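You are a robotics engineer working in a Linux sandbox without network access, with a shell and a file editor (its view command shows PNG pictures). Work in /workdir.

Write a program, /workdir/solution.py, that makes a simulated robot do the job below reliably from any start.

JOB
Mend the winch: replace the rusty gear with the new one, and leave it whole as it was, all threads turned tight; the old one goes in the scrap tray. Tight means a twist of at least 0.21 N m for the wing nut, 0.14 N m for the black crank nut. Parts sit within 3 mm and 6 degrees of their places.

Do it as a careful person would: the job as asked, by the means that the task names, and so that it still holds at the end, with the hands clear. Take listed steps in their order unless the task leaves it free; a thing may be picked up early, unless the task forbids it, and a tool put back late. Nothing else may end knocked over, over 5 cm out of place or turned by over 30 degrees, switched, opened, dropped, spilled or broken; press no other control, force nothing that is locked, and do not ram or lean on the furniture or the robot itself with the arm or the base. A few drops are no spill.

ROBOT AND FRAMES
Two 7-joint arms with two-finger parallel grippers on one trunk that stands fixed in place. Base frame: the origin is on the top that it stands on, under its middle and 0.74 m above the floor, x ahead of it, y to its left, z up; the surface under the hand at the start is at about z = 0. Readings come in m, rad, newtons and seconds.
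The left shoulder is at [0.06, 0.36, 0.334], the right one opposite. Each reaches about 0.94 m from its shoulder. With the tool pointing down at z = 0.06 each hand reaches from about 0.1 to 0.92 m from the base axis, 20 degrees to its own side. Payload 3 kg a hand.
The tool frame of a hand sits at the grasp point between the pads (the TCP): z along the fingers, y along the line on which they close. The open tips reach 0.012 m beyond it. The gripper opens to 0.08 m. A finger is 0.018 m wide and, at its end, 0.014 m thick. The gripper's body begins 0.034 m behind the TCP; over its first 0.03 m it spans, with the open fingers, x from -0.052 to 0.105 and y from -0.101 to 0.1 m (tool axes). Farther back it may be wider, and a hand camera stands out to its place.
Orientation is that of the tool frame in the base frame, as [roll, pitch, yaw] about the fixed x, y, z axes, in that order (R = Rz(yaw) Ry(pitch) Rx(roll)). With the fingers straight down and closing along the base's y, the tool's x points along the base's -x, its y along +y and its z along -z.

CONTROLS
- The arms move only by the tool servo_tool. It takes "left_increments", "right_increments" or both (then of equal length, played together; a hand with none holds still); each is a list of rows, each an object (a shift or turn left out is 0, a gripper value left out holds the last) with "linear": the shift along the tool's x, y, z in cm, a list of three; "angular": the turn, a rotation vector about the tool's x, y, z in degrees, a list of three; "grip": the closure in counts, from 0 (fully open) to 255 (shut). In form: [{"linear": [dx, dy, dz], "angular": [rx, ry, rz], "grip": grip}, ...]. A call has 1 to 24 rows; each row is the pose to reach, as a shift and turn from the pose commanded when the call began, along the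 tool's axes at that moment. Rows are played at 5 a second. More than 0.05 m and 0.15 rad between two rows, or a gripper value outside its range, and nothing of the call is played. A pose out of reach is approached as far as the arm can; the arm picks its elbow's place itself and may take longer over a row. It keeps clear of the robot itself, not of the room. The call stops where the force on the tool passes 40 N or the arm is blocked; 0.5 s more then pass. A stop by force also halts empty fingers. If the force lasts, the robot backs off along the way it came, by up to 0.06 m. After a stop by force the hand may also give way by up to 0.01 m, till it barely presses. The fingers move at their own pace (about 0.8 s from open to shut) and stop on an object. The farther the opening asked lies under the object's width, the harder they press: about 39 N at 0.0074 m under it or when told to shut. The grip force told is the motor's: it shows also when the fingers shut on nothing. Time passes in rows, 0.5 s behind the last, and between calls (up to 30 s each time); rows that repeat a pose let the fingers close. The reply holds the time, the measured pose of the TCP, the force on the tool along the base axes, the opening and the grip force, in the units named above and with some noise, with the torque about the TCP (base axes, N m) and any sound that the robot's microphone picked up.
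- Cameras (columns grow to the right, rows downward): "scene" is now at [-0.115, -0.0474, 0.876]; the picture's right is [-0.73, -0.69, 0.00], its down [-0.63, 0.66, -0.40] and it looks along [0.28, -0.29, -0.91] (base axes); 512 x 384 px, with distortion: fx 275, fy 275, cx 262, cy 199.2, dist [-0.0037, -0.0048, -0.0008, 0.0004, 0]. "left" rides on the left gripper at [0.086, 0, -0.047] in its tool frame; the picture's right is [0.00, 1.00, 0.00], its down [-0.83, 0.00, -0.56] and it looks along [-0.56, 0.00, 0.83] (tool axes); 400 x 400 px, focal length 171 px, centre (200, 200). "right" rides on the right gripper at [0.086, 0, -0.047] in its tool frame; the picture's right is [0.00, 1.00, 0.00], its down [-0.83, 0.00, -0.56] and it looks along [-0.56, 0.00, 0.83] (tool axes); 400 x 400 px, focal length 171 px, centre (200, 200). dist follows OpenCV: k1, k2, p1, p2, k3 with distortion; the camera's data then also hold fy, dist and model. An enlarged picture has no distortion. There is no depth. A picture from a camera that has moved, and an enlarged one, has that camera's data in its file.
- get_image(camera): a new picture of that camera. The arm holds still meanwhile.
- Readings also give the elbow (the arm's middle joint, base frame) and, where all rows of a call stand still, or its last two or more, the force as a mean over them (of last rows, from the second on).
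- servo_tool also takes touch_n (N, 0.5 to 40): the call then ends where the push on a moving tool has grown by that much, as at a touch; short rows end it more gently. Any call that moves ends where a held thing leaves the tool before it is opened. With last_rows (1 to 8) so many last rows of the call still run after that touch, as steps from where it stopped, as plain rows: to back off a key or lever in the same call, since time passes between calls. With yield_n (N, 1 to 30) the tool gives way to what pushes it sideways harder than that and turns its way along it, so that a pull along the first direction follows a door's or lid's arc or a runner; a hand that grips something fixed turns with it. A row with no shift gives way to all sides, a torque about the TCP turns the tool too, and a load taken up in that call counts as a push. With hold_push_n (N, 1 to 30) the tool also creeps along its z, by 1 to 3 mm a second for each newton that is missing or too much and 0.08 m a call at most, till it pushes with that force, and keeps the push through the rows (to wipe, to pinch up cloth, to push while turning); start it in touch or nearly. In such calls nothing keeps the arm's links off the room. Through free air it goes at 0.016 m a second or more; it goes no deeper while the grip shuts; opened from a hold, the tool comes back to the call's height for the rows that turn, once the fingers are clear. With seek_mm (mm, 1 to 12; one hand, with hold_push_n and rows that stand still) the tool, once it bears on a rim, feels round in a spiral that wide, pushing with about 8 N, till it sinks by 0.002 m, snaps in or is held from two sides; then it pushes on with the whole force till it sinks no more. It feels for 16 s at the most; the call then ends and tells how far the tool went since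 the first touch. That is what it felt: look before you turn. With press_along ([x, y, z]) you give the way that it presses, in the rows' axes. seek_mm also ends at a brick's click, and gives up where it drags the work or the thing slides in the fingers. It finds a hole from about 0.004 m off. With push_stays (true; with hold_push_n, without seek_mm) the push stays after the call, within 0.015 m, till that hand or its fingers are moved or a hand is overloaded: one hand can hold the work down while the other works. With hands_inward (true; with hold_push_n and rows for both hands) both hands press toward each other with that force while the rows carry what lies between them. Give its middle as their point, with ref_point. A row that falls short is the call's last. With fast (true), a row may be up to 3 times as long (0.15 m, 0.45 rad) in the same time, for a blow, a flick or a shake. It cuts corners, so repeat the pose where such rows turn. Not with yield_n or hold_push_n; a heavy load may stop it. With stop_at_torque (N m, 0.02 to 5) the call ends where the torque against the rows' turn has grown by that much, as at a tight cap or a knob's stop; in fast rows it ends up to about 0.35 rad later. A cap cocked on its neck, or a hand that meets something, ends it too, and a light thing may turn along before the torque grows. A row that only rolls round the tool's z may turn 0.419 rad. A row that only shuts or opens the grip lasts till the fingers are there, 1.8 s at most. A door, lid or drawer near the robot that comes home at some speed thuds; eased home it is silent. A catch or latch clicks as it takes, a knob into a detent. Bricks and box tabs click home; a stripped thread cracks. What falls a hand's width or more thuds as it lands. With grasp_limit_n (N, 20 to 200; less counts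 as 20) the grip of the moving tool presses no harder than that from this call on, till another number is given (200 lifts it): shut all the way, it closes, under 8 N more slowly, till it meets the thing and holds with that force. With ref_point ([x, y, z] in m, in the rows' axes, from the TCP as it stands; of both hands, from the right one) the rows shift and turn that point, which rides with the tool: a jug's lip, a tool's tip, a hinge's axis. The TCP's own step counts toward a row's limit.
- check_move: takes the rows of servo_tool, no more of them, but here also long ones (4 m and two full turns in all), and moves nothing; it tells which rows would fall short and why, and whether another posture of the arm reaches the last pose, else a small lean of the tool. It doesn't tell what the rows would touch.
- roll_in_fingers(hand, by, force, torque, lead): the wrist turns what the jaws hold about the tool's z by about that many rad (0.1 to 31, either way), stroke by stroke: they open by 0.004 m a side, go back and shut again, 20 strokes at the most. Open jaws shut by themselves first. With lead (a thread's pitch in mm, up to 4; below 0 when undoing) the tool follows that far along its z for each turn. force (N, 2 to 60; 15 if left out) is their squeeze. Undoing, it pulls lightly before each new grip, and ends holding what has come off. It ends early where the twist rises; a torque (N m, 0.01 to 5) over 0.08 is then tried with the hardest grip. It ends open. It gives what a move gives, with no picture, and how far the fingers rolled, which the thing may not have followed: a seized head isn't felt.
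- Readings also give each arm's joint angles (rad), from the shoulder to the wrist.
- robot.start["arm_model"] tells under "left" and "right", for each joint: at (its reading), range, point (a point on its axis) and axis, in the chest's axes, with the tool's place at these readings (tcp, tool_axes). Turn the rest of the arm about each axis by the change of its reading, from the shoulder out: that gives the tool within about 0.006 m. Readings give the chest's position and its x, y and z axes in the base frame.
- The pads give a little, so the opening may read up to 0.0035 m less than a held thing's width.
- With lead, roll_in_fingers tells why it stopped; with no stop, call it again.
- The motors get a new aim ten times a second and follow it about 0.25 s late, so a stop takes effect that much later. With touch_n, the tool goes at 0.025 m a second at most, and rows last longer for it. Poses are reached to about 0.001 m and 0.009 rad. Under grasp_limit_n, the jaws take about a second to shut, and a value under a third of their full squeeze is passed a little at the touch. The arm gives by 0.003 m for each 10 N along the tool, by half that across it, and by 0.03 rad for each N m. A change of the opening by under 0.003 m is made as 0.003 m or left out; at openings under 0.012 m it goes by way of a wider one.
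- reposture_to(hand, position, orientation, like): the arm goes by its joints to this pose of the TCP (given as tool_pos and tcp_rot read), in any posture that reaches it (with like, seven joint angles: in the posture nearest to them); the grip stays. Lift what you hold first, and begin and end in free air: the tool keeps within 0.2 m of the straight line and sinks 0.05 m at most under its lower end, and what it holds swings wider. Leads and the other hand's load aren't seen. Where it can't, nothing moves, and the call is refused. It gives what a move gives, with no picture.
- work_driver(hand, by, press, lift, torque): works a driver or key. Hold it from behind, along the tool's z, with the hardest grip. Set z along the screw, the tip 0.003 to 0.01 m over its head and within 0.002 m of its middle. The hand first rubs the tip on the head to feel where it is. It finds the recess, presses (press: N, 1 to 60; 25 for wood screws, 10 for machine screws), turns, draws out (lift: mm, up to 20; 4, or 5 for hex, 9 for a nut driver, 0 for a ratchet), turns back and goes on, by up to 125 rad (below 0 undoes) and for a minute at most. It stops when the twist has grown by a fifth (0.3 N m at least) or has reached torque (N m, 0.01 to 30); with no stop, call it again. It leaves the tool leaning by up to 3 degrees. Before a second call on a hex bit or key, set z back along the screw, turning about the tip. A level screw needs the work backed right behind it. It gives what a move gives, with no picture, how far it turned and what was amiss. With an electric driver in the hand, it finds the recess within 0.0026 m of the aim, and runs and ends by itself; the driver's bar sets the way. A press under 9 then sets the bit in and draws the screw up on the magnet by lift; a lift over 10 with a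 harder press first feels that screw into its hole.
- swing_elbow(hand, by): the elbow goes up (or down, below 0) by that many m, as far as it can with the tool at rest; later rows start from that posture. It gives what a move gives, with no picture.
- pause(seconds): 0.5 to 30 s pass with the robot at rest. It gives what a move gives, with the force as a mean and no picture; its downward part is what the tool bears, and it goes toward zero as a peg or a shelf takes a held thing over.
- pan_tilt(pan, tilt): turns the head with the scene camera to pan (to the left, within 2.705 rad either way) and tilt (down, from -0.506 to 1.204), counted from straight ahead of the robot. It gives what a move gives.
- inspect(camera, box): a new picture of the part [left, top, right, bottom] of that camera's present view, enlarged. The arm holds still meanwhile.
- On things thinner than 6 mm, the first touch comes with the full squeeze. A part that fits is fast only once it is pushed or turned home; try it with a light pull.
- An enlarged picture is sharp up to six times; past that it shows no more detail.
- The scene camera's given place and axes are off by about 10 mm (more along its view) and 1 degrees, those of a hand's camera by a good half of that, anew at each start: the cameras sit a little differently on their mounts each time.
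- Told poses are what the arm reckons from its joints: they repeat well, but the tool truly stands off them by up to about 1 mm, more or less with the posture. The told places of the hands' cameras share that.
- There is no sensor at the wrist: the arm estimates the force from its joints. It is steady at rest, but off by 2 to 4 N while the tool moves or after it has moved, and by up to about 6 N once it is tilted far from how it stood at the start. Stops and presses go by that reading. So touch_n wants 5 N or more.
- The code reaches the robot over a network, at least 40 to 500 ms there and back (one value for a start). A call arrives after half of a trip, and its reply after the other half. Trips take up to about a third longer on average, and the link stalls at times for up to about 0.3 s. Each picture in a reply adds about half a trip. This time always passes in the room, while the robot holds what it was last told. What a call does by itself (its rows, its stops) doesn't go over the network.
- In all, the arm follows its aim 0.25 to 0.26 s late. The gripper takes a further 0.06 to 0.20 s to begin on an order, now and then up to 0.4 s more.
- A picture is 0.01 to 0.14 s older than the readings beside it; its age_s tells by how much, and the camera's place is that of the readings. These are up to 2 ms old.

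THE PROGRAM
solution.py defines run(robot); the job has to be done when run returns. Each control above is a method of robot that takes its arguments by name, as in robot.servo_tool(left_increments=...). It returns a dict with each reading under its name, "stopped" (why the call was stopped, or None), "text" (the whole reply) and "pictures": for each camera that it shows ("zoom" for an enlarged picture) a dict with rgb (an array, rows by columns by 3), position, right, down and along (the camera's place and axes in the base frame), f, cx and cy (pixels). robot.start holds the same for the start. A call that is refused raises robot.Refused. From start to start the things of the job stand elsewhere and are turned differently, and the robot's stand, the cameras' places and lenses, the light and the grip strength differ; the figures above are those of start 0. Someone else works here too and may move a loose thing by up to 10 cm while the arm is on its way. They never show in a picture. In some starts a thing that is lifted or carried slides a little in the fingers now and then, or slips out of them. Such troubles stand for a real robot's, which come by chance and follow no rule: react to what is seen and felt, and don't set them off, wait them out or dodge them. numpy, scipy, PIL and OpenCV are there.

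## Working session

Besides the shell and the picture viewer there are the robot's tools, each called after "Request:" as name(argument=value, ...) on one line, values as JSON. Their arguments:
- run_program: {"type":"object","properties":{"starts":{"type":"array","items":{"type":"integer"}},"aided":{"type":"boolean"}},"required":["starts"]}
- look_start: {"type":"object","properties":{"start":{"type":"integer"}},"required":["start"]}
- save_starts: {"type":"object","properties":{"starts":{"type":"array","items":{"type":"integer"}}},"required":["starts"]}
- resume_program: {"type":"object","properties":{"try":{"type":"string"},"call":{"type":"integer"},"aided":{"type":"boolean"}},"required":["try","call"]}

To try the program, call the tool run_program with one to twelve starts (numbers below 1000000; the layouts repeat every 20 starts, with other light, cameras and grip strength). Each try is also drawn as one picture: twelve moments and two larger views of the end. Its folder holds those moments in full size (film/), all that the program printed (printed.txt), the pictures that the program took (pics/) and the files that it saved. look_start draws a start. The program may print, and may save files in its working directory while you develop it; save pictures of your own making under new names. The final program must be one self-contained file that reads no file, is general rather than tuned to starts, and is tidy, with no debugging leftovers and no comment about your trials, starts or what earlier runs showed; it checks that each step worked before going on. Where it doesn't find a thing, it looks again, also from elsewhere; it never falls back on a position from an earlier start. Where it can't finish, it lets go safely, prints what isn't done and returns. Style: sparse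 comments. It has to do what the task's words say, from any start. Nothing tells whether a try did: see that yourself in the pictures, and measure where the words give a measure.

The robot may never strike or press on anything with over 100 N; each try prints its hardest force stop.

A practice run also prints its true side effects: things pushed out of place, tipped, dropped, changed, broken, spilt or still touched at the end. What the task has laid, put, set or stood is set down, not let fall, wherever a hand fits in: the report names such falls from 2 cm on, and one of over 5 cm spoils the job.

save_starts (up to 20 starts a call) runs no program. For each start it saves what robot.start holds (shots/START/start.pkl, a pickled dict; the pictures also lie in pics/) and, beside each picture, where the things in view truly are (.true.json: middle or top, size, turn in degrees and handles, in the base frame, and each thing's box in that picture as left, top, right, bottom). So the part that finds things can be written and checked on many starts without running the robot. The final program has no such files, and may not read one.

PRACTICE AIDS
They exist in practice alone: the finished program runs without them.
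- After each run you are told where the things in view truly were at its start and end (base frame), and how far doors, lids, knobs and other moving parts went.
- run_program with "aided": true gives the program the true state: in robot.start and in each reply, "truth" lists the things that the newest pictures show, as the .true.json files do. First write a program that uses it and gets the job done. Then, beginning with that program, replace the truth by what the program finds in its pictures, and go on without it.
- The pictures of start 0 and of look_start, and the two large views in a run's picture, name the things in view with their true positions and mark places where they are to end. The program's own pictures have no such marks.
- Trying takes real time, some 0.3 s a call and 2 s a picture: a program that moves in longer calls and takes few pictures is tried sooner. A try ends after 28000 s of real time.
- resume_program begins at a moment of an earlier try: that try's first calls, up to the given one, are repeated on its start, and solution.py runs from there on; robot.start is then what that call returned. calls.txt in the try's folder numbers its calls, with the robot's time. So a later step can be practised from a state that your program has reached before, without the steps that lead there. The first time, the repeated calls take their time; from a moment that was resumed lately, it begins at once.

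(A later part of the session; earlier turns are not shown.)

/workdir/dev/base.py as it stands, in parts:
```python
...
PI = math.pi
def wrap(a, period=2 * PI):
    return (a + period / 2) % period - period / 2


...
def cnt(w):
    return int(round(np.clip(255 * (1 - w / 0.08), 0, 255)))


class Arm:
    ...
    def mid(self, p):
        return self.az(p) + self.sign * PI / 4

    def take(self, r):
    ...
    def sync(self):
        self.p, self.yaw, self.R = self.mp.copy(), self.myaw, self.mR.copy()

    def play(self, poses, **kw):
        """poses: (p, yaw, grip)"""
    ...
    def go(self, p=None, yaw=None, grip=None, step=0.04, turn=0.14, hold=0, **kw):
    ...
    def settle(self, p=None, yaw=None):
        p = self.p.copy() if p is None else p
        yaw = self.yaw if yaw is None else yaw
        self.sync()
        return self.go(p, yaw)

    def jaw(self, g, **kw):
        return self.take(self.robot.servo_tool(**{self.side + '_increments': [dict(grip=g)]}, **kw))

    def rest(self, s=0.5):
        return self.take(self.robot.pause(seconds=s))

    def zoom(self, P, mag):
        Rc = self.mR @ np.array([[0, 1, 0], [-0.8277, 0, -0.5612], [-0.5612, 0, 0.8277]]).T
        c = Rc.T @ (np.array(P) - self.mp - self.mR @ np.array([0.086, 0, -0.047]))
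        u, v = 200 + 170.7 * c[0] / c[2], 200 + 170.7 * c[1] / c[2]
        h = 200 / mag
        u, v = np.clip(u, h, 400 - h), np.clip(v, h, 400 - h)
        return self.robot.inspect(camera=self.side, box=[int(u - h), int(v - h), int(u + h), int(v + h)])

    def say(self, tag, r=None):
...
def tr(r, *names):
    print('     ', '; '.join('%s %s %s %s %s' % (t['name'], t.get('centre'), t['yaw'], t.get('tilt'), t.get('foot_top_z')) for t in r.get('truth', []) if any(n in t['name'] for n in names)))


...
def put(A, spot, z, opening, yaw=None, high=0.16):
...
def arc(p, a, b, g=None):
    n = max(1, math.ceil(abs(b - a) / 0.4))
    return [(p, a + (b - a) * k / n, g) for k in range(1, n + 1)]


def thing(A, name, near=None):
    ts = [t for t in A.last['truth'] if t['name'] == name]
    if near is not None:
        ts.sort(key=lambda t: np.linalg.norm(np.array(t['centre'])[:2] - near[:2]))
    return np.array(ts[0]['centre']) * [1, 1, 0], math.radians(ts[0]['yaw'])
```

```bash
cd /workdir/runs/011_start5; cut -c1-330 printed.txt | head -30; sed -n 180,200p calls.txt; ls pics | tail; grep -n "" ../010_start5/calls.txt | sed -n 178,190p
```

```text
settle t 284.5 p [330.7 121.4  87.2] e [0.1 1.1 5.7] yaw 85.3 e 0.29 f [-4.7 -8.5 34. ] tq [ 0.39  0.46 -0.07] w 0.013 q3 0.67 q7 -0.02  ['stops so far: 1, the hardest at 40 N']
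grip t 285.5 p [325.8 122.3  89.1] e [-4.8  2.   7.6] yaw 85.6 e 0.58 f [ 1.1 -3.5  7.6] tq [ 0.11 -0.22  0.05] w 0.008 q3 0.69 q7 -0.03 stopped in row 1 (right hand): the force on the tool passed its limit at 50 N (the readings are from after the stop); the commanded pose is now the measured one ['stops so far: 2, the hardest a
stroke t 287.4 p [323.9 122.8  89.5] e [-6.7  2.5  5.2] yaw 196.0 e 0.38 f [-2.9 -0.6  1.7] tq [-0.04 -0.24 -0.04] w 0.0079 q3 0.98 q7 -1.75  ['stops so far: 2, the hardest at 50 N']
      winch frame [0.304, 0.191, 0.055] -78.0 0 [0.0, 0.11]; wing nut [0.289, 0.265, 0.068] -148.0 0 [0.059, 0.078]; wing nut [0.32, 0.117, 0.068] -37.0 0 [0.058, 0.077]; rusty gear [0.311, 0.163, 0.056] -87.0 0 [0.012, 0.099]
      wing nut [0.289, 0.265, 0.068] -148.0 0 [0.059, 0.078]; wing nut [0.32, 0.117, 0.068] -37.0 0 [0.058, 0.077]
set t 294.6 p [194.8  91.6  24.4] e [-5.2  1.6  6.9] yaw 195.9 e 0.27 f [ 1.  -1.6  1.2] tq [ 0.18 -0.03  0.06] w 0.008 q3 0.81 q7 -1.37  ['stops so far: 2, the hardest at 50 N']
open t 295.6 p [195.3  91.7  24.3] e [-4.7  1.7  6.8] yaw 195.9 e 0.27 f [ 0.4 -0.9  0.6] tq [ 0.01 -0.16  0.01] w 0.02 q3 0.81 q7 -1.38  ['stops so far: 2, the hardest at 50 N']
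      wing nut [0.289, 0.265, 0.068] -148.0 0 [0.059, 0.078]; wing nut [0.32, 0.117, 0.068] -37.0 0 [0.058, 0.077]
down t 305.8 p [334.  225.9  76.2] e [-5.6  2.   7.2] yaw 85.3 e 0.29 f [ 0.1 -1.5  0.1] tq [ 0.31 -0.13  0.06] w 0.0698 q3 0.59 q7 -0.01  ['stops so far: 2, the hardest at 50 N']
grip t 307.2 p [332.9 226.4  75.8] e [-6.7  2.5  6.8] yaw 86.6 e 1.61 f [-2.3 -0.5 -1.3] tq [ 0.01 -0.07  0.49] w 0.005 q3 0.59 q7 -0.03  ['stops so far: 2, the hardest at 50 N']
rest t 308.3 p [332.9 226.4  75.8] e [-6.7  2.5  6.8] yaw 86.6 e 1.61 f [-2.4 -0.5 -1.3] tq [ 0.02 -0.09  0.5 ] w 0.005 q3 0.59 q7 -0.03  ['stops so far: 2, the hardest at 50 N']
up t 310.1 p [334.7 225.8  96.9] e [0. 0. 0.] yaw 85.3 e 0.00 f [ 0.2  0.1 -0.6] tq [-0.1  -0.22  0.02] w 0.0 q3 0.61 q7 -0.02 stopped in row 5 (right hand): the held thing left the tool; the commanded pose is now the measured one ['stops so far: 2, the hardest at 50 N']
      winch frame [0.314, 0.193, 0.055] -94.0 0 [0.0, 0.11]; winch cover plate [0.314, 0.192, 0.06] -94.0 0 [0.054, 0.066]; rusty gear [0.313, 0.164, 0.056] -105.0 0 [0.012, 0.099]
up t 311.8 p [334.  225.8 116.4] e [-0.7  0.  -0.5] yaw 85.3 e 0.00 f [-0.2 -0.2 -1.6] tq [ 0.09 -0.25 -0.21] w 0.0 q3 0.62 q7 -0.03  ['stops so far: 2, the hardest at 50 N']
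      winch frame [0.314, 0.193, 0.055] -94.0 0 [0.0, 0.11]; winch cover plate [0.314, 0.192, 0.06] -94.0 0 [0.054, 0.066]; rusty gear [0.313, 0.164, 0.056] -105.0 0 [0.012, 0.099]
up t 313.2 p [335.  225.6 136.9] e [ 0.3 -0.2  0. ] yaw 85.3 e -0.00 f [ 0.4  0.2 -2.5] tq [ 0.09 -0.15 -0.3 ] w 0.0 q3 0.64 q7 -0.04  ['stops so far: 2, the hardest at 50 N']
      winch frame [0.314, 0.193, 0.055] -94.0 0 [0.0, 0.11]; winch cover plate [0.314, 0.192, 0.06] -94.0 0 [0.054, 0.066]; rusty gear [0.313, 0.164, 0.056] -105.0 0 [0.012, 0.099]
up t 314.6 p [334.4 225.9 156.7] e [-0.3  0.1 -0.2] yaw 85.3 e -0.00 f [ 0.2 -0.3 -1.9] tq [ 0.14  0.04 -0.29] w 0.0 q3 0.66 q7 -0.06  ['stops so far: 2, the hardest at 50 N']
      winch frame [0.314, 0.193, 0.055] -94.0 0 [0.0, 0.11]; winch cover plate [0.314, 0.192, 0.06] -94.0 0 [0.054, 0.066]; rusty gear [0.313, 0.164, 0.056] -105.0 0 [0.012, 0.099]
rest t 316.7 p [334.5 225.7 177. ] e [-0.2 -0.1  0.1] yaw 85.3 e 0.00 f [ 0.3 -0.5 -2.5] tq [ 0.04 -0.1  -0.16] w 0.0 q3 0.68 q7 -0.07  ['stops so far: 2, the hardest at 50 N']
set t 322.6 p [129.9  99.9  12.2] e [0. 0. 0.] yaw 84.9 e 0.00 f [ 1.1 -1.1  0.1] tq [ 0.09 -0.04  0.16] w 0.0 q3 0.47 q7 0.53 stopped in row 4 (right hand): the force on the tool changed by as much as was asked; the commanded pose now lies on the row's line, as far along as the tool got ['stops so far: 2, the hardest at 50 N']
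open t 324.0 p [129.8  99.8  12.3] e [-0.1 -0.1  0.1] yaw 84.9 e 0.00 f [ 1.1 -1.2 -0.1] tq [ 0.06 -0.06  0.14] w 0.0702 q3 0.47 q7 0.53  ['stops so far: 2, the hardest at 50 N']
      winch cover plate [0.314, 0.192, 0.06] -94.0 0 [0.054, 0.066]
      winch frame [0.314, 0.193, 0.055] -94.0 0 [0.0, 0.11]; winch cover plate [0.314, 0.192, 0.06] -94.0 0 [0.054, 0.066]; rusty gear [0.313, 0.164, 0.056] -105.0 0 [0.012, 0.099]
180 269.1 s servo_tool
181 269.2 s inspect
182 270.2 s servo_tool
183 271.9 s servo_tool
184 273.4 s servo_tool
185 275.0 s servo_tool
186 276.4 s servo_tool
187 277.4 s servo_tool
188 278.6 s servo_tool
189 282.3 s servo_tool
190 283.7 s servo_tool
191 284.5 s servo_tool
192 285.5 s servo_tool
193 287.4 s servo_tool
194 288.2 s servo_tool
195 288.3 s inspect
196 289.4 s servo_tool
197 291.0 s servo_tool
198 293.1 s servo_tool
199 294.6 s servo_tool
200 295.6 s servo_tool
267_zoom.json
267_zoom.png
269_zoom.json
269_zoom.png
270_zoom.json
270_zoom.png
272_zoom.json
272_zoom.png
273_zoom.json
273_zoom.png
178:178 263.2 s servo_tool
179:179 264.1 s servo_tool
180:180 264.9 s servo_tool
181:181 265.0 s inspect
182:182 266.1 s servo_tool
183:183 267.8 s servo_tool
184:184 269.4 s servo_tool
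185:185 271.0 s servo_tool
186:186 272.4 s servo_tool
187:187 273.4 s servo_tool
188:188 273.5 s inspect
189:189 274.7 s servo_tool
190:190 279.4 s servo_tool
```

View /workdir/runs/011_start5/film.png

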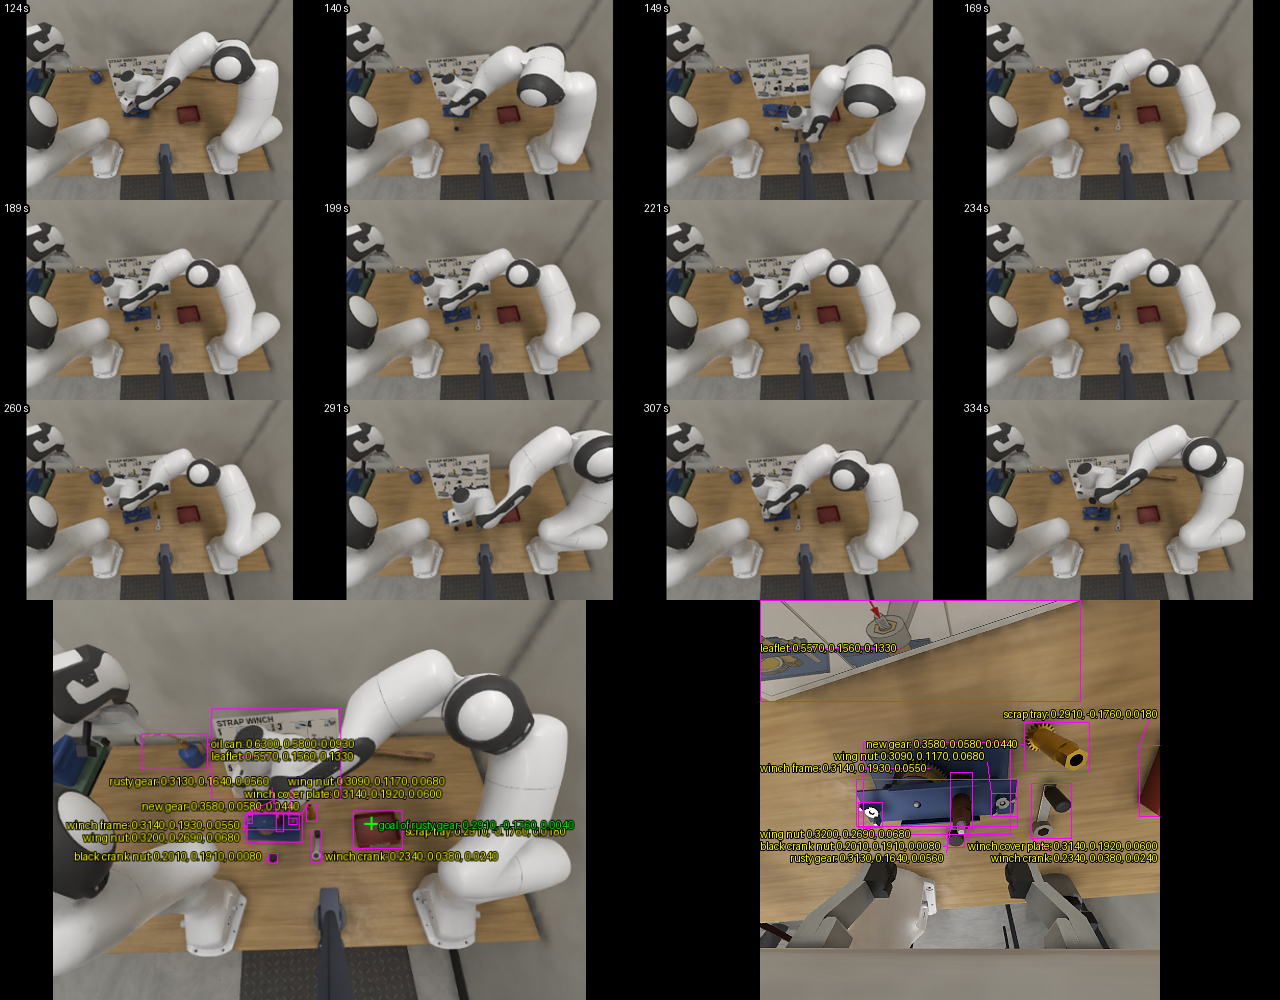

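```bash
cd /workdir; python3 - <<'EOF'
s=open('dev/base.py').read()
s=s.replace("""        return self.take(self.robot.servo_tool(**{self.side + '_increments': [dict(grip=g)]}, **kw))
""","""        r = self.take(self.robot.servo_tool(**{self.side + '_increments': [dict(grip=g)]}, **kw))
        if r['stopped']:
            self.sync()
        return r
""")
s+='''

def over(A, xy, yaw, grip=None, high=0.16):
    if A.p[2] < high - 0.001:
        A.go(np.r_[A.p[:2], high])
    p = np.r_[xy[:2], high]
    A.go(p, yaw, grip=grip)
    A.settle(p, yaw)


def pick_yaw(A, p, y, period, centre=0.0):
    m = A.mid(p) + centre
    return m + wrap(y - m, period)
'''
open('dev/base.py','w').write(s)
EOF
cat dev/base.py > solution.py; cat >> solution.py <<'EOF'

def unscrew(A, c, y, z, pitch, half, opening, lift):
    m = A.mid(c)
    over(A, c, y, cnt(opening))
    A.say('down', A.go(c + z * Z, step=0.02))
    A.say('grip', A.jaw(255))
    hi = m + half
    rows = []
    total = 0
    for k in range(16):
        p = c + z * Z
        z += pitch * (hi - y) / (2 * PI)
        total += hi - y
        if rows and not lift:
            A.play(rows); rows = []
        A.say('stroke %.2f' % (total / 2 / PI), A.play(rows + arc(p, y, hi) + [(c + (z + 0.0025) * Z, hi, None)]))
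        tr(A.last, 'wing' if lift else 'black', 'frame')
        if A.mp[2] > z + 0.0013 or A.last['stopped']:
            break
        y = hi - 2 * half
        p = c + z * Z
        rows = [(p, hi, None), (p, hi, cnt(opening)), (p + lift * Z, hi, None)] + arc(p + lift * Z, hi, y) + [(p, y, None), (p, y, None), (p, y, 255)]
    A.go(A.p + 0.012 * Z)
    tr(A.zoom(A.mp, 4), 'wing', 'black')

def run(robot):
    A = Arm(robot, 'right')
    w, yaw = thing(A, 'winch frame')
    ex = np.array([math.cos(yaw), math.sin(yaw), 0])
    y0 = yaw + math.pi / 2
    A.go([0.4, -0.05, 0.32], 0)
    nut = w + 0.029 * ex
    A.go(nut + 0.2 * Z, 0)
    unscrew(A, nut, A.mid(nut) - 2.0, 0.1135, 0.00125, 2.0, 0.037, 0)
    put(A, np.array([0.2, 0.2, 0]), 0.014, 0.045, A.mid(nut))
    over(A, nut, y0)
    A.go(nut + 0.099 * Z, step=0.02)
    A.jaw(255)
    A.go(nut + 0.125 * Z, step=0.005)
    put(A, np.array([0.2, 0.03, 0]), 0.016, 0.045)
    for s, spot in [(-1, [0.2, 0.14, 0]), (1, [0.2, 0.09, 0])]:
        c, y = thing(A, 'wing nut', w + s * 0.076 * ex)
        c = w + s * 0.076 * ex
        unscrew(A, c, pick_yaw(A, c, y, PI, -0.45), 0.0815, 0.001, PI / 2, 0.013, 0.0095)
        put(A, np.array(spot), 0.0235, 0.02, A.mid(spot))
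        tr(A.zoom(np.array(spot) + 0.01 * Z, 6), 'wing')
    g = w - 0.028 * ex
    over(A, g, yaw + PI, cnt(0.07))
    A.zoom(w + 0.05 * Z, 1.5)
    A.say('down', A.go(g + 0.069 * Z, step=0.01, touch_n=8))
    A.say('grip', A.jaw(255))
    A.rest(0.5); A.say('rest')
    for k in range(4):
        A.say('up', A.go(A.p + 0.02 * Z, step=0.005))
        tr(A.last, 'plate', 'frame', 'rusty')
    A.zoom(A.mp, 1)
    A.go(A.p + 0.02 * Z)
    A.rest(0.5); A.say('rest')
    put(A, np.array([0.13, 0.13, 0]), 0.015, 0.07, yaw + PI, 0.18)
    tr(A.zoom(A.mp - 0.05 * Z, 1), 'plate')
    over(A, nut, 0, high=0.17)
    for y in [0, 90, 170]:
        A.go(yaw=math.radians(y), turn=0.41)
        A.zoom(w + 0.03 * Z, 1.5)
        A.zoom(nut + 0.07 * Z, 3.5)
    tr(A.last, 'plate', 'frame', 'rusty')
EOF
```

```text
(no output)
```

Request:
run_program(starts=[5], aided=true)

```text
start 5: the program ran to its end; ended at 330 s after 133 calls; force stops 0; side effects: none; picture: runs/012_start5/film.png
truly, at the start (base frame, m): winch frame middle [0.337, 0.196, 0.055], turned -95.0 degrees; new gear middle [0.358, 0.058, 0.044], turned 88.0 degrees; winch cover plate middle [0.337, 0.196, 0.06], turned -95.0 degrees; winch crank middle [0.37, 0.164, 0.106], turned -95.0 degrees; wing nut middle [0.343, 0.272, 0.067], turned -95.0 degrees; wing nut middle [0.331, 0.12, 0.067], turned -95.0 degrees; black crank nut middle [0.334, 0.167, 0.108], turned -95.0 degrees; rusty gear middle [0.335, 0.167, 0.056], turned -95.0 degrees; winch scrap top [0.291, -0.176, 0.004], turned -85.0 degrees; leaflet middle [0.557, 0.156, 0.133], turned -86.0 degrees; oil can middle [0.63, 0.58, 0.093], turned -75.0 degrees; wire brush middle [0.62, -0.32, 0.02], turned -98.0 degrees
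truly, at the end (base frame, m): winch frame middle [0.336, 0.195, 0.055], turned -95.0 degrees; new gear middle [0.358, 0.058, 0.044], turned 88.0 degrees; winch cover plate middle [0.129, 0.101, 0.006], turned -95.0 degrees; winch crank middle [0.235, 0.027, 0.024], turned -95.0 degrees; wing nut middle [0.199, 0.141, 0.01], turned -61.0 degrees; wing nut middle [0.199, 0.089, 0.01], turned 118.0 degrees; black crank nut middle [0.199, 0.2, 0.008], turned -73.0 degrees; rusty gear middle [0.333, 0.166, 0.056], turned -95.0 degrees; winch scrap top [0.291, -0.176, 0.004], turned -85.0 degrees; leaflet middle [0.557, 0.156, 0.133], turned -86.0 degrees; scrap tray middle [0.291, -0.176, 0.018], turned -85.0 degrees; oil can middle [0.63, 0.58, 0.093], turned -75.0 degrees
 0 [0.0, 0.019]
down t 301.0 p [340.3 224.6  69.9] e [0.9 0.7 0.9] yaw 85.3 e 0.29 f [0.3 0.3 1.6] tq [-0.25 -0.2   0.03] w 0.07 q3 0.64 q7 0.04  
grip t 302.8 p [340.  224.6  69.5] e [0.6 0.7 0.5] yaw 84.9 e -0.11 f [ 0.6 -0.8  0.7] tq [ 0.21 -0.03  0.  ] w 0.0517 q3 0.64 q7 0.05  
rest t 303.9 p [340.  224.6  69.5] e [0.6 0.7 0.5] yaw 84.9 e -0.11 f [ 1.  -0.8  0.6] tq [ 0.13 -0.02 -0.02] w 0.0517 q3 0.64 q7 0.05  
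up t 305.5 p [340.2 224.9  90.2] e [0.8 1.  1.2] yaw 84.9 e -0.11 f [ 0.4  0.1 -4. ] tq [ 0.2  -0.01 -0.18] w 0.0517 q3 0.66 q7 0.03  
      winch frame [0.336, 0.195, 0.055] -95.0 0 [0.0, 0.11]; winch cover plate [0.337, 0.195, 0.08] -95.0 0 [0.074, 0.087]; rusty gear [0.333, 0.166, 0.056] -95.0 0 [0.012, 0.099]
up t 307.2 p [339.5 224.8 109.8] e [0.1 0.9 0.8] yaw 84.9 e -0.11 f [ 0.8 -0.9 -5.6] tq [ 0.03 -0.09 -0.1 ] w 0.0517 q3 0.68 q7 0.02  
      winch frame [0.336, 0.195, 0.055] -95.0 0 [0.0, 0.11]; winch cover plate [0.337, 0.195, 0.1] -95.0 0 [0.094, 0.107]; rusty gear [0.333, 0.166, 0.056] -95.0 0 [0.012, 0.099]
up t 308.6 p [340.1 224.4 129.4] e [0.7 0.5 0.4] yaw 84.9 e -0.11 f [ 0.7 -1.5 -4.6] tq [ 0.14 -0.11 -0.05] w 0.0517 q3 0.70 q7 0.00  
      winch frame [0.336, 0.195, 0.055] -95.0 0 [0.0, 0.11]; winch cover plate [0.337, 0.195, 0.12] -95.0 0 [0.114, 0.126]; rusty gear [0.333, 0.166, 0.056] -95.0 0 [0.012, 0.099]
up t 310.0 p [339.6 224.6 149.3] e [0.2 0.7 0.3] yaw 84.9 e -0.11 f [ 1.1 -0.7 -4.2] tq [ 0.09 -0.08 -0.34] w 0.0517 q3 0.73 q7 -0.01  
      winch frame [0.336, 0.195, 0.055] -95.0 0 [0.0, 0.11]; winch cover plate [0.337, 0.195, 0.14] -95.0 0 [0.134, 0.146]; rusty gear [0.333, 0.166, 0.056] -95.0 0 [0.012, 0.099]
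rest t 312.1 p [339.4 224.2 169.5] e [-0.   0.3  0.5] yaw 84.9 e -0.11 f [ 1.  -0.2 -5.1] tq [ 0.1   0.01 -0.02] w 0.0517 q3 0.75 q7 -0.03  
set t 317.8 p [131.6 130.9  15.6] e [0. 0. 0.] yaw 84.9 e 0.00 f [ 0.1  0.  -3.3] tq [ 0.13 -0.19  0.1 ] w 0.0517 q3 0.55 q7 0.56 stopped in row 4 (right hand): the force on the tool changed by as much as was asked; the commanded pose now lies on the row's line, as far along as the tool got 
open t 319.0 p [131.6 130.9  15.5] e [ 0.   0.  -0.1] yaw 84.9 e 0.00 f [ 0.   0.3 -0.7] tq [-0.04 -0.22  0.05] w 0.0697 q3 0.55 q7 0.56  
      winch cover plate [0.129, 0.101, 0.006] -95.0 0 [0.0, 0.012]
      winch frame [0.336, 0.195, 0.055] -95.0 0 [0.0, 0.11]; winch cover plate [0.129, 0.101, 0.006] -95.0 0 [0.0, 0.012]; rusty gear [0.333, 0.166, 0.056] -95.0 0 [0.012, 0.099]
```

```bash
cd /workdir; ls; ls dev runs; cat dev/base.py; cat solution.py | tail -n +$(($(wc -l < dev/base.py)+1))
```

```text
dev
pics
runs
shots
solution.py
start0
dev:
base.py
mont.py

runs:
002_start1
003_start5
004_start5
005_start5
006_start5
007_start5
008_start5
009_start5
010_start5
011_start5
012_start5
import math
import numpy as np
import cv2
from scipy.spatial.transform import Rotation as Rot
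np.set_printoptions(precision=3, suppress=True, linewidth=200)
Z = np.array([0, 0, 1.0])
PI = math.pi


def wrap(a, period=2 * PI):
    return (a + period / 2) % period - period / 2


def down(yaw):
    c, s = math.cos(yaw), math.sin(yaw)
    return np.array([[-c, -s, 0], [-s, c, 0], [0, 0, -1.0]])


def cnt(w):
    return int(round(np.clip(255 * (1 - w / 0.08), 0, 255)))


class Arm:
    def __init__(self, robot, side):
        self.robot, self.side = robot, side
        self.sign = 1 if side == 'right' else -1
        self.sh = np.array([0.06, -0.36 * self.sign])
        self.take(robot.start if side + '_tool_pos' in robot.start else robot.pause(seconds=0.5))
        self.sync()

    def az(self, p):
        return math.atan2(p[1] - self.sh[1], p[0] - self.sh[0])

    def mid(self, p):
        return self.az(p) + self.sign * PI / 4

    def take(self, r):
        s = self.side
        self.last = r
        if s + '_tool_pos' in r:
            self.mp = np.array(r[s + '_tool_pos'], float)
            self.mR = Rot.from_euler('xyz', r[s + '_tcp_rot']).as_matrix()
            self.f = np.array(r[s + '_ft_force'], float)
            self.t = np.array(r[s + '_wrist_torque'], float)
            self.w = r[s + '_width']
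            self.q = np.array(r[s + '_joint angles'])
            g = self.az(self.mp) - self.sign * self.q[6]
            self.myaw = g + wrap(math.atan2(-self.mR[1, 0], -self.mR[0, 0]) - g)
        return r

    def sync(self):
        self.p, self.yaw, self.R = self.mp.copy(), self.myaw, self.mR.copy()

    def play(self, poses, **kw):
        """poses: (p, yaw, grip)"""
        rows = []
        for p, yaw, g in poses:
            Rn = down(yaw)
            rv = Rot.from_matrix((self.R @ Rot.from_rotvec([0, 0, self.yaw - yaw]).as_matrix()).T @ Rn).as_rotvec()
            if abs(self.yaw - yaw) < 3:
                rv = Rot.from_matrix(self.R.T @ Rn).as_rotvec()
            else:
                rv = np.array([0, 0, self.yaw - yaw])
            row = dict(linear=[float(v) for v in self.R.T @ (p - self.p) * 100], angular=[float(v) for v in np.degrees(rv)])
            if g is not None:
                row['grip'] = g
            rows.append(row)
        r = self.take(self.robot.servo_tool(**{self.side + '_increments': rows}, **kw))
        if r['stopped']:
            self.sync()
        else:
            self.p, self.yaw = np.array(poses[-1][0]), poses[-1][1]
            self.R = down(self.yaw)
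        return r

    def go(self, p=None, yaw=None, grip=None, step=0.04, turn=0.14, hold=0, **kw):
        p = self.p if p is None else np.array(p, float)
        yaw = self.yaw if yaw is None else yaw
        n = max(1, math.ceil(np.linalg.norm(p - self.p) / step), math.ceil(abs(yaw - self.yaw) / turn))
        poses = [(self.p + (p - self.p) * k / n, self.yaw + (yaw - self.yaw) * k / n, grip) for k in range(1, n + 1)]
        poses += [poses[-1]] * hold
        for i in range(0, len(poses), 20):
            r = self.play(poses[i:i + 20], **kw)
            if r['stopped']:
                return r
        return r

    def settle(self, p=None, yaw=None):
        p = self.p.copy() if p is None else p
        yaw = self.yaw if yaw is None else yaw
        self.sync()
        return self.go(p, yaw)

    def jaw(self, g, **kw):
        r = self.take(self.robot.servo_tool(**{self.side + '_increments': [dict(grip=g)]}, **kw))
        if r['stopped']:
            self.sync()
        return r

    def rest(self, s=0.5):
        return self.take(self.robot.pause(seconds=s))

    def zoom(self, P, mag):
        Rc = self.mR @ np.array([[0, 1, 0], [-0.8277, 0, -0.5612], [-0.5612, 0, 0.8277]]).T
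        c = Rc.T @ (np.array(P) - self.mp - self.mR @ np.array([0.086, 0, -0.047]))
        u, v = 200 + 170.7 * c[0] / c[2], 200 + 170.7 * c[1] / c[2]
        h = 200 / mag
        u, v = np.clip(u, h, 400 - h), np.clip(v, h, 400 - h)
        return self.robot.inspect(camera=self.side, box=[int(u - h), int(v - h), int(u + h), int(v + h)])

    def say(self, tag, r=None):
        r = r or self.last
        known = ('left', 'right', 'chest', 'head', 'clock', 'stopped')
        extra = [l for l in r['text'].split('\n') if not l.startswith(known)]
        print(tag, 't', r.get('clock'), 'p', np.round(self.mp * 1000, 1), 'e', np.round((self.mp - self.p) * 1000, 1), 'yaw %.1f e %.2f' % (math.degrees(self.myaw), math.degrees(self.myaw - self.yaw)),
              'f', self.f, 'tq', self.t, 'w', self.w, 'q3 %.2f q7 %.2f' % (self.q[2], self.q[6]), (r['stopped'] or '')[:200], extra or '')
        return r


def tr(r, *names):
    print('     ', '; '.join('%s %s %s %s %s' % (t['name'], t.get('centre'), t['yaw'], t.get('tilt'), t.get('foot_top_z')) for t in r.get('truth', []) if any(n in t['name'] for n in names)))


def twist(A, opening):
    A.rest(0.5); a = A.t[2]; ya = A.myaw
    A.jaw(cnt(opening))
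    A.rest(0.5); b = A.t[2]; yb = A.myaw
    return round(float(a - b), 2), round(math.degrees(yb - ya), 2)


def put(A, spot, z, opening, yaw=None, high=0.16):
    A.go(np.r_[A.p[:2], max(A.p[2], high)])
    A.go(np.r_[spot[:2], A.p[2]], yaw)
    A.go(spot + (z + 0.01) * Z)
    A.say('set', A.go(spot + (z - 0.006) * Z, step=0.004, touch_n=6))
    A.say('open', A.jaw(cnt(opening)))
    A.go(spot + (z + 0.05) * Z)


def arc(p, a, b, g=None):
    n = max(1, math.ceil(abs(b - a) / 0.4))
    return [(p, a + (b - a) * k / n, g) for k in range(1, n + 1)]


def thing(A, name, near=None):
    ts = [t for t in A.last['truth'] if t['name'] == name]
    if near is not None:
        ts.sort(key=lambda t: np.linalg.norm(np.array(t['centre'])[:2] - near[:2]))
    return np.array(ts[0]['centre']) * [1, 1, 0], math.radians(ts[0]['yaw'])


def over(A, xy, yaw, grip=None, high=0.16):
    if A.p[2] < high - 0.001:
        A.go(np.r_[A.p[:2], high])
    p = np.r_[xy[:2], high]
    A.go(p, yaw, grip=grip)
    A.settle(p, yaw)


def pick_yaw(A, p, y, period, centre=0.0):
    m = A.mid(p) + centre
    return m + wrap(y - m, period)

def unscrew(A, c, y, z, pitch, half, opening, lift):
    m = A.mid(c)
    over(A, c, y, cnt(opening))
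    A.say('down', A.go(c + z * Z, step=0.02))
    A.say('grip', A.jaw(255))
    hi = m + half
    rows = []
    total = 0
    for k in range(16):
        p = c + z * Z
        z += pitch * (hi - y) / (2 * PI)
        total += hi - y
        if rows and not lift:
            A.play(rows); rows = []
        A.say('stroke %.2f' % (total / 2 / PI), A.play(rows + arc(p, y, hi) + [(c + (z + 0.0025) * Z, hi, None)]))
        tr(A.last, 'wing' if lift else 'black', 'frame')
        if A.mp[2] > z + 0.0013 or A.last['stopped']:
            break
        y = hi - 2 * half
        p = c + z * Z
        rows = [(p, hi, None), (p, hi, cnt(opening)), (p + lift * Z, hi, None)] + arc(p + lift * Z, hi, y) + [(p, y, None), (p, y, None), (p, y, 255)]
    A.go(A.p + 0.012 * Z)
    tr(A.zoom(A.mp, 4), 'wing', 'black')

def run(robot):
    A = Arm(robot, 'right')
    w, yaw = thing(A, 'winch frame')
    ex = np.array([math.cos(yaw), math.sin(yaw), 0])
    y0 = yaw + math.pi / 2
    A.go([0.4, -0.05, 0.32], 0)
    nut = w + 0.029 * ex
    A.go(nut + 0.2 * Z, 0)
    unscrew(A, nut, A.mid(nut) - 2.0, 0.1135, 0.00125, 2.0, 0.037, 0)
    put(A, np.array([0.2, 0.2, 0]), 0.014, 0.045, A.mid(nut))
    over(A, nut, y0)
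    A.go(nut + 0.099 * Z, step=0.02)
    A.jaw(255)
    A.go(nut + 0.125 * Z, step=0.005)
    put(A, np.array([0.2, 0.03, 0]), 0.016, 0.045)
    for s, spot in [(-1, [0.2, 0.14, 0]), (1, [0.2, 0.09, 0])]:
        c, y = thing(A, 'wing nut', w + s * 0.076 * ex)
        c = w + s * 0.076 * ex
        unscrew(A, c, pick_yaw(A, c, y, PI, -0.45), 0.0815, 0.001, PI / 2, 0.013, 0.0095)
        put(A, np.array(spot), 0.0235, 0.02, A.mid(spot))
        tr(A.zoom(np.array(spot) + 0.01 * Z, 6), 'wing')
    g = w - 0.028 * ex
    over(A, g, yaw + PI, cnt(0.07))
    A.zoom(w + 0.05 * Z, 1.5)
    A.say('down', A.go(g + 0.069 * Z, step=0.01, touch_n=8))
    A.say('grip', A.jaw(255))
    A.rest(0.5); A.say('rest')
    for k in range(4):
        A.say('up', A.go(A.p + 0.02 * Z, step=0.005))
        tr(A.last, 'plate', 'frame', 'rusty')
    A.zoom(A.mp, 1)
    A.go(A.p + 0.02 * Z)
    A.rest(0.5); A.say('rest')
    put(A, np.array([0.13, 0.13, 0]), 0.015, 0.07, yaw + PI, 0.18)
    tr(A.zoom(A.mp - 0.05 * Z, 1), 'plate')
    over(A, nut, 0, high=0.17)
    for y in [0, 90, 170]:
        A.go(yaw=math.radians(y), turn=0.41)
        A.zoom(w + 0.03 * Z, 1.5)
        A.zoom(nut + 0.07 * Z, 3.5)
    tr(A.last, 'plate', 'frame', 'rusty')
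```

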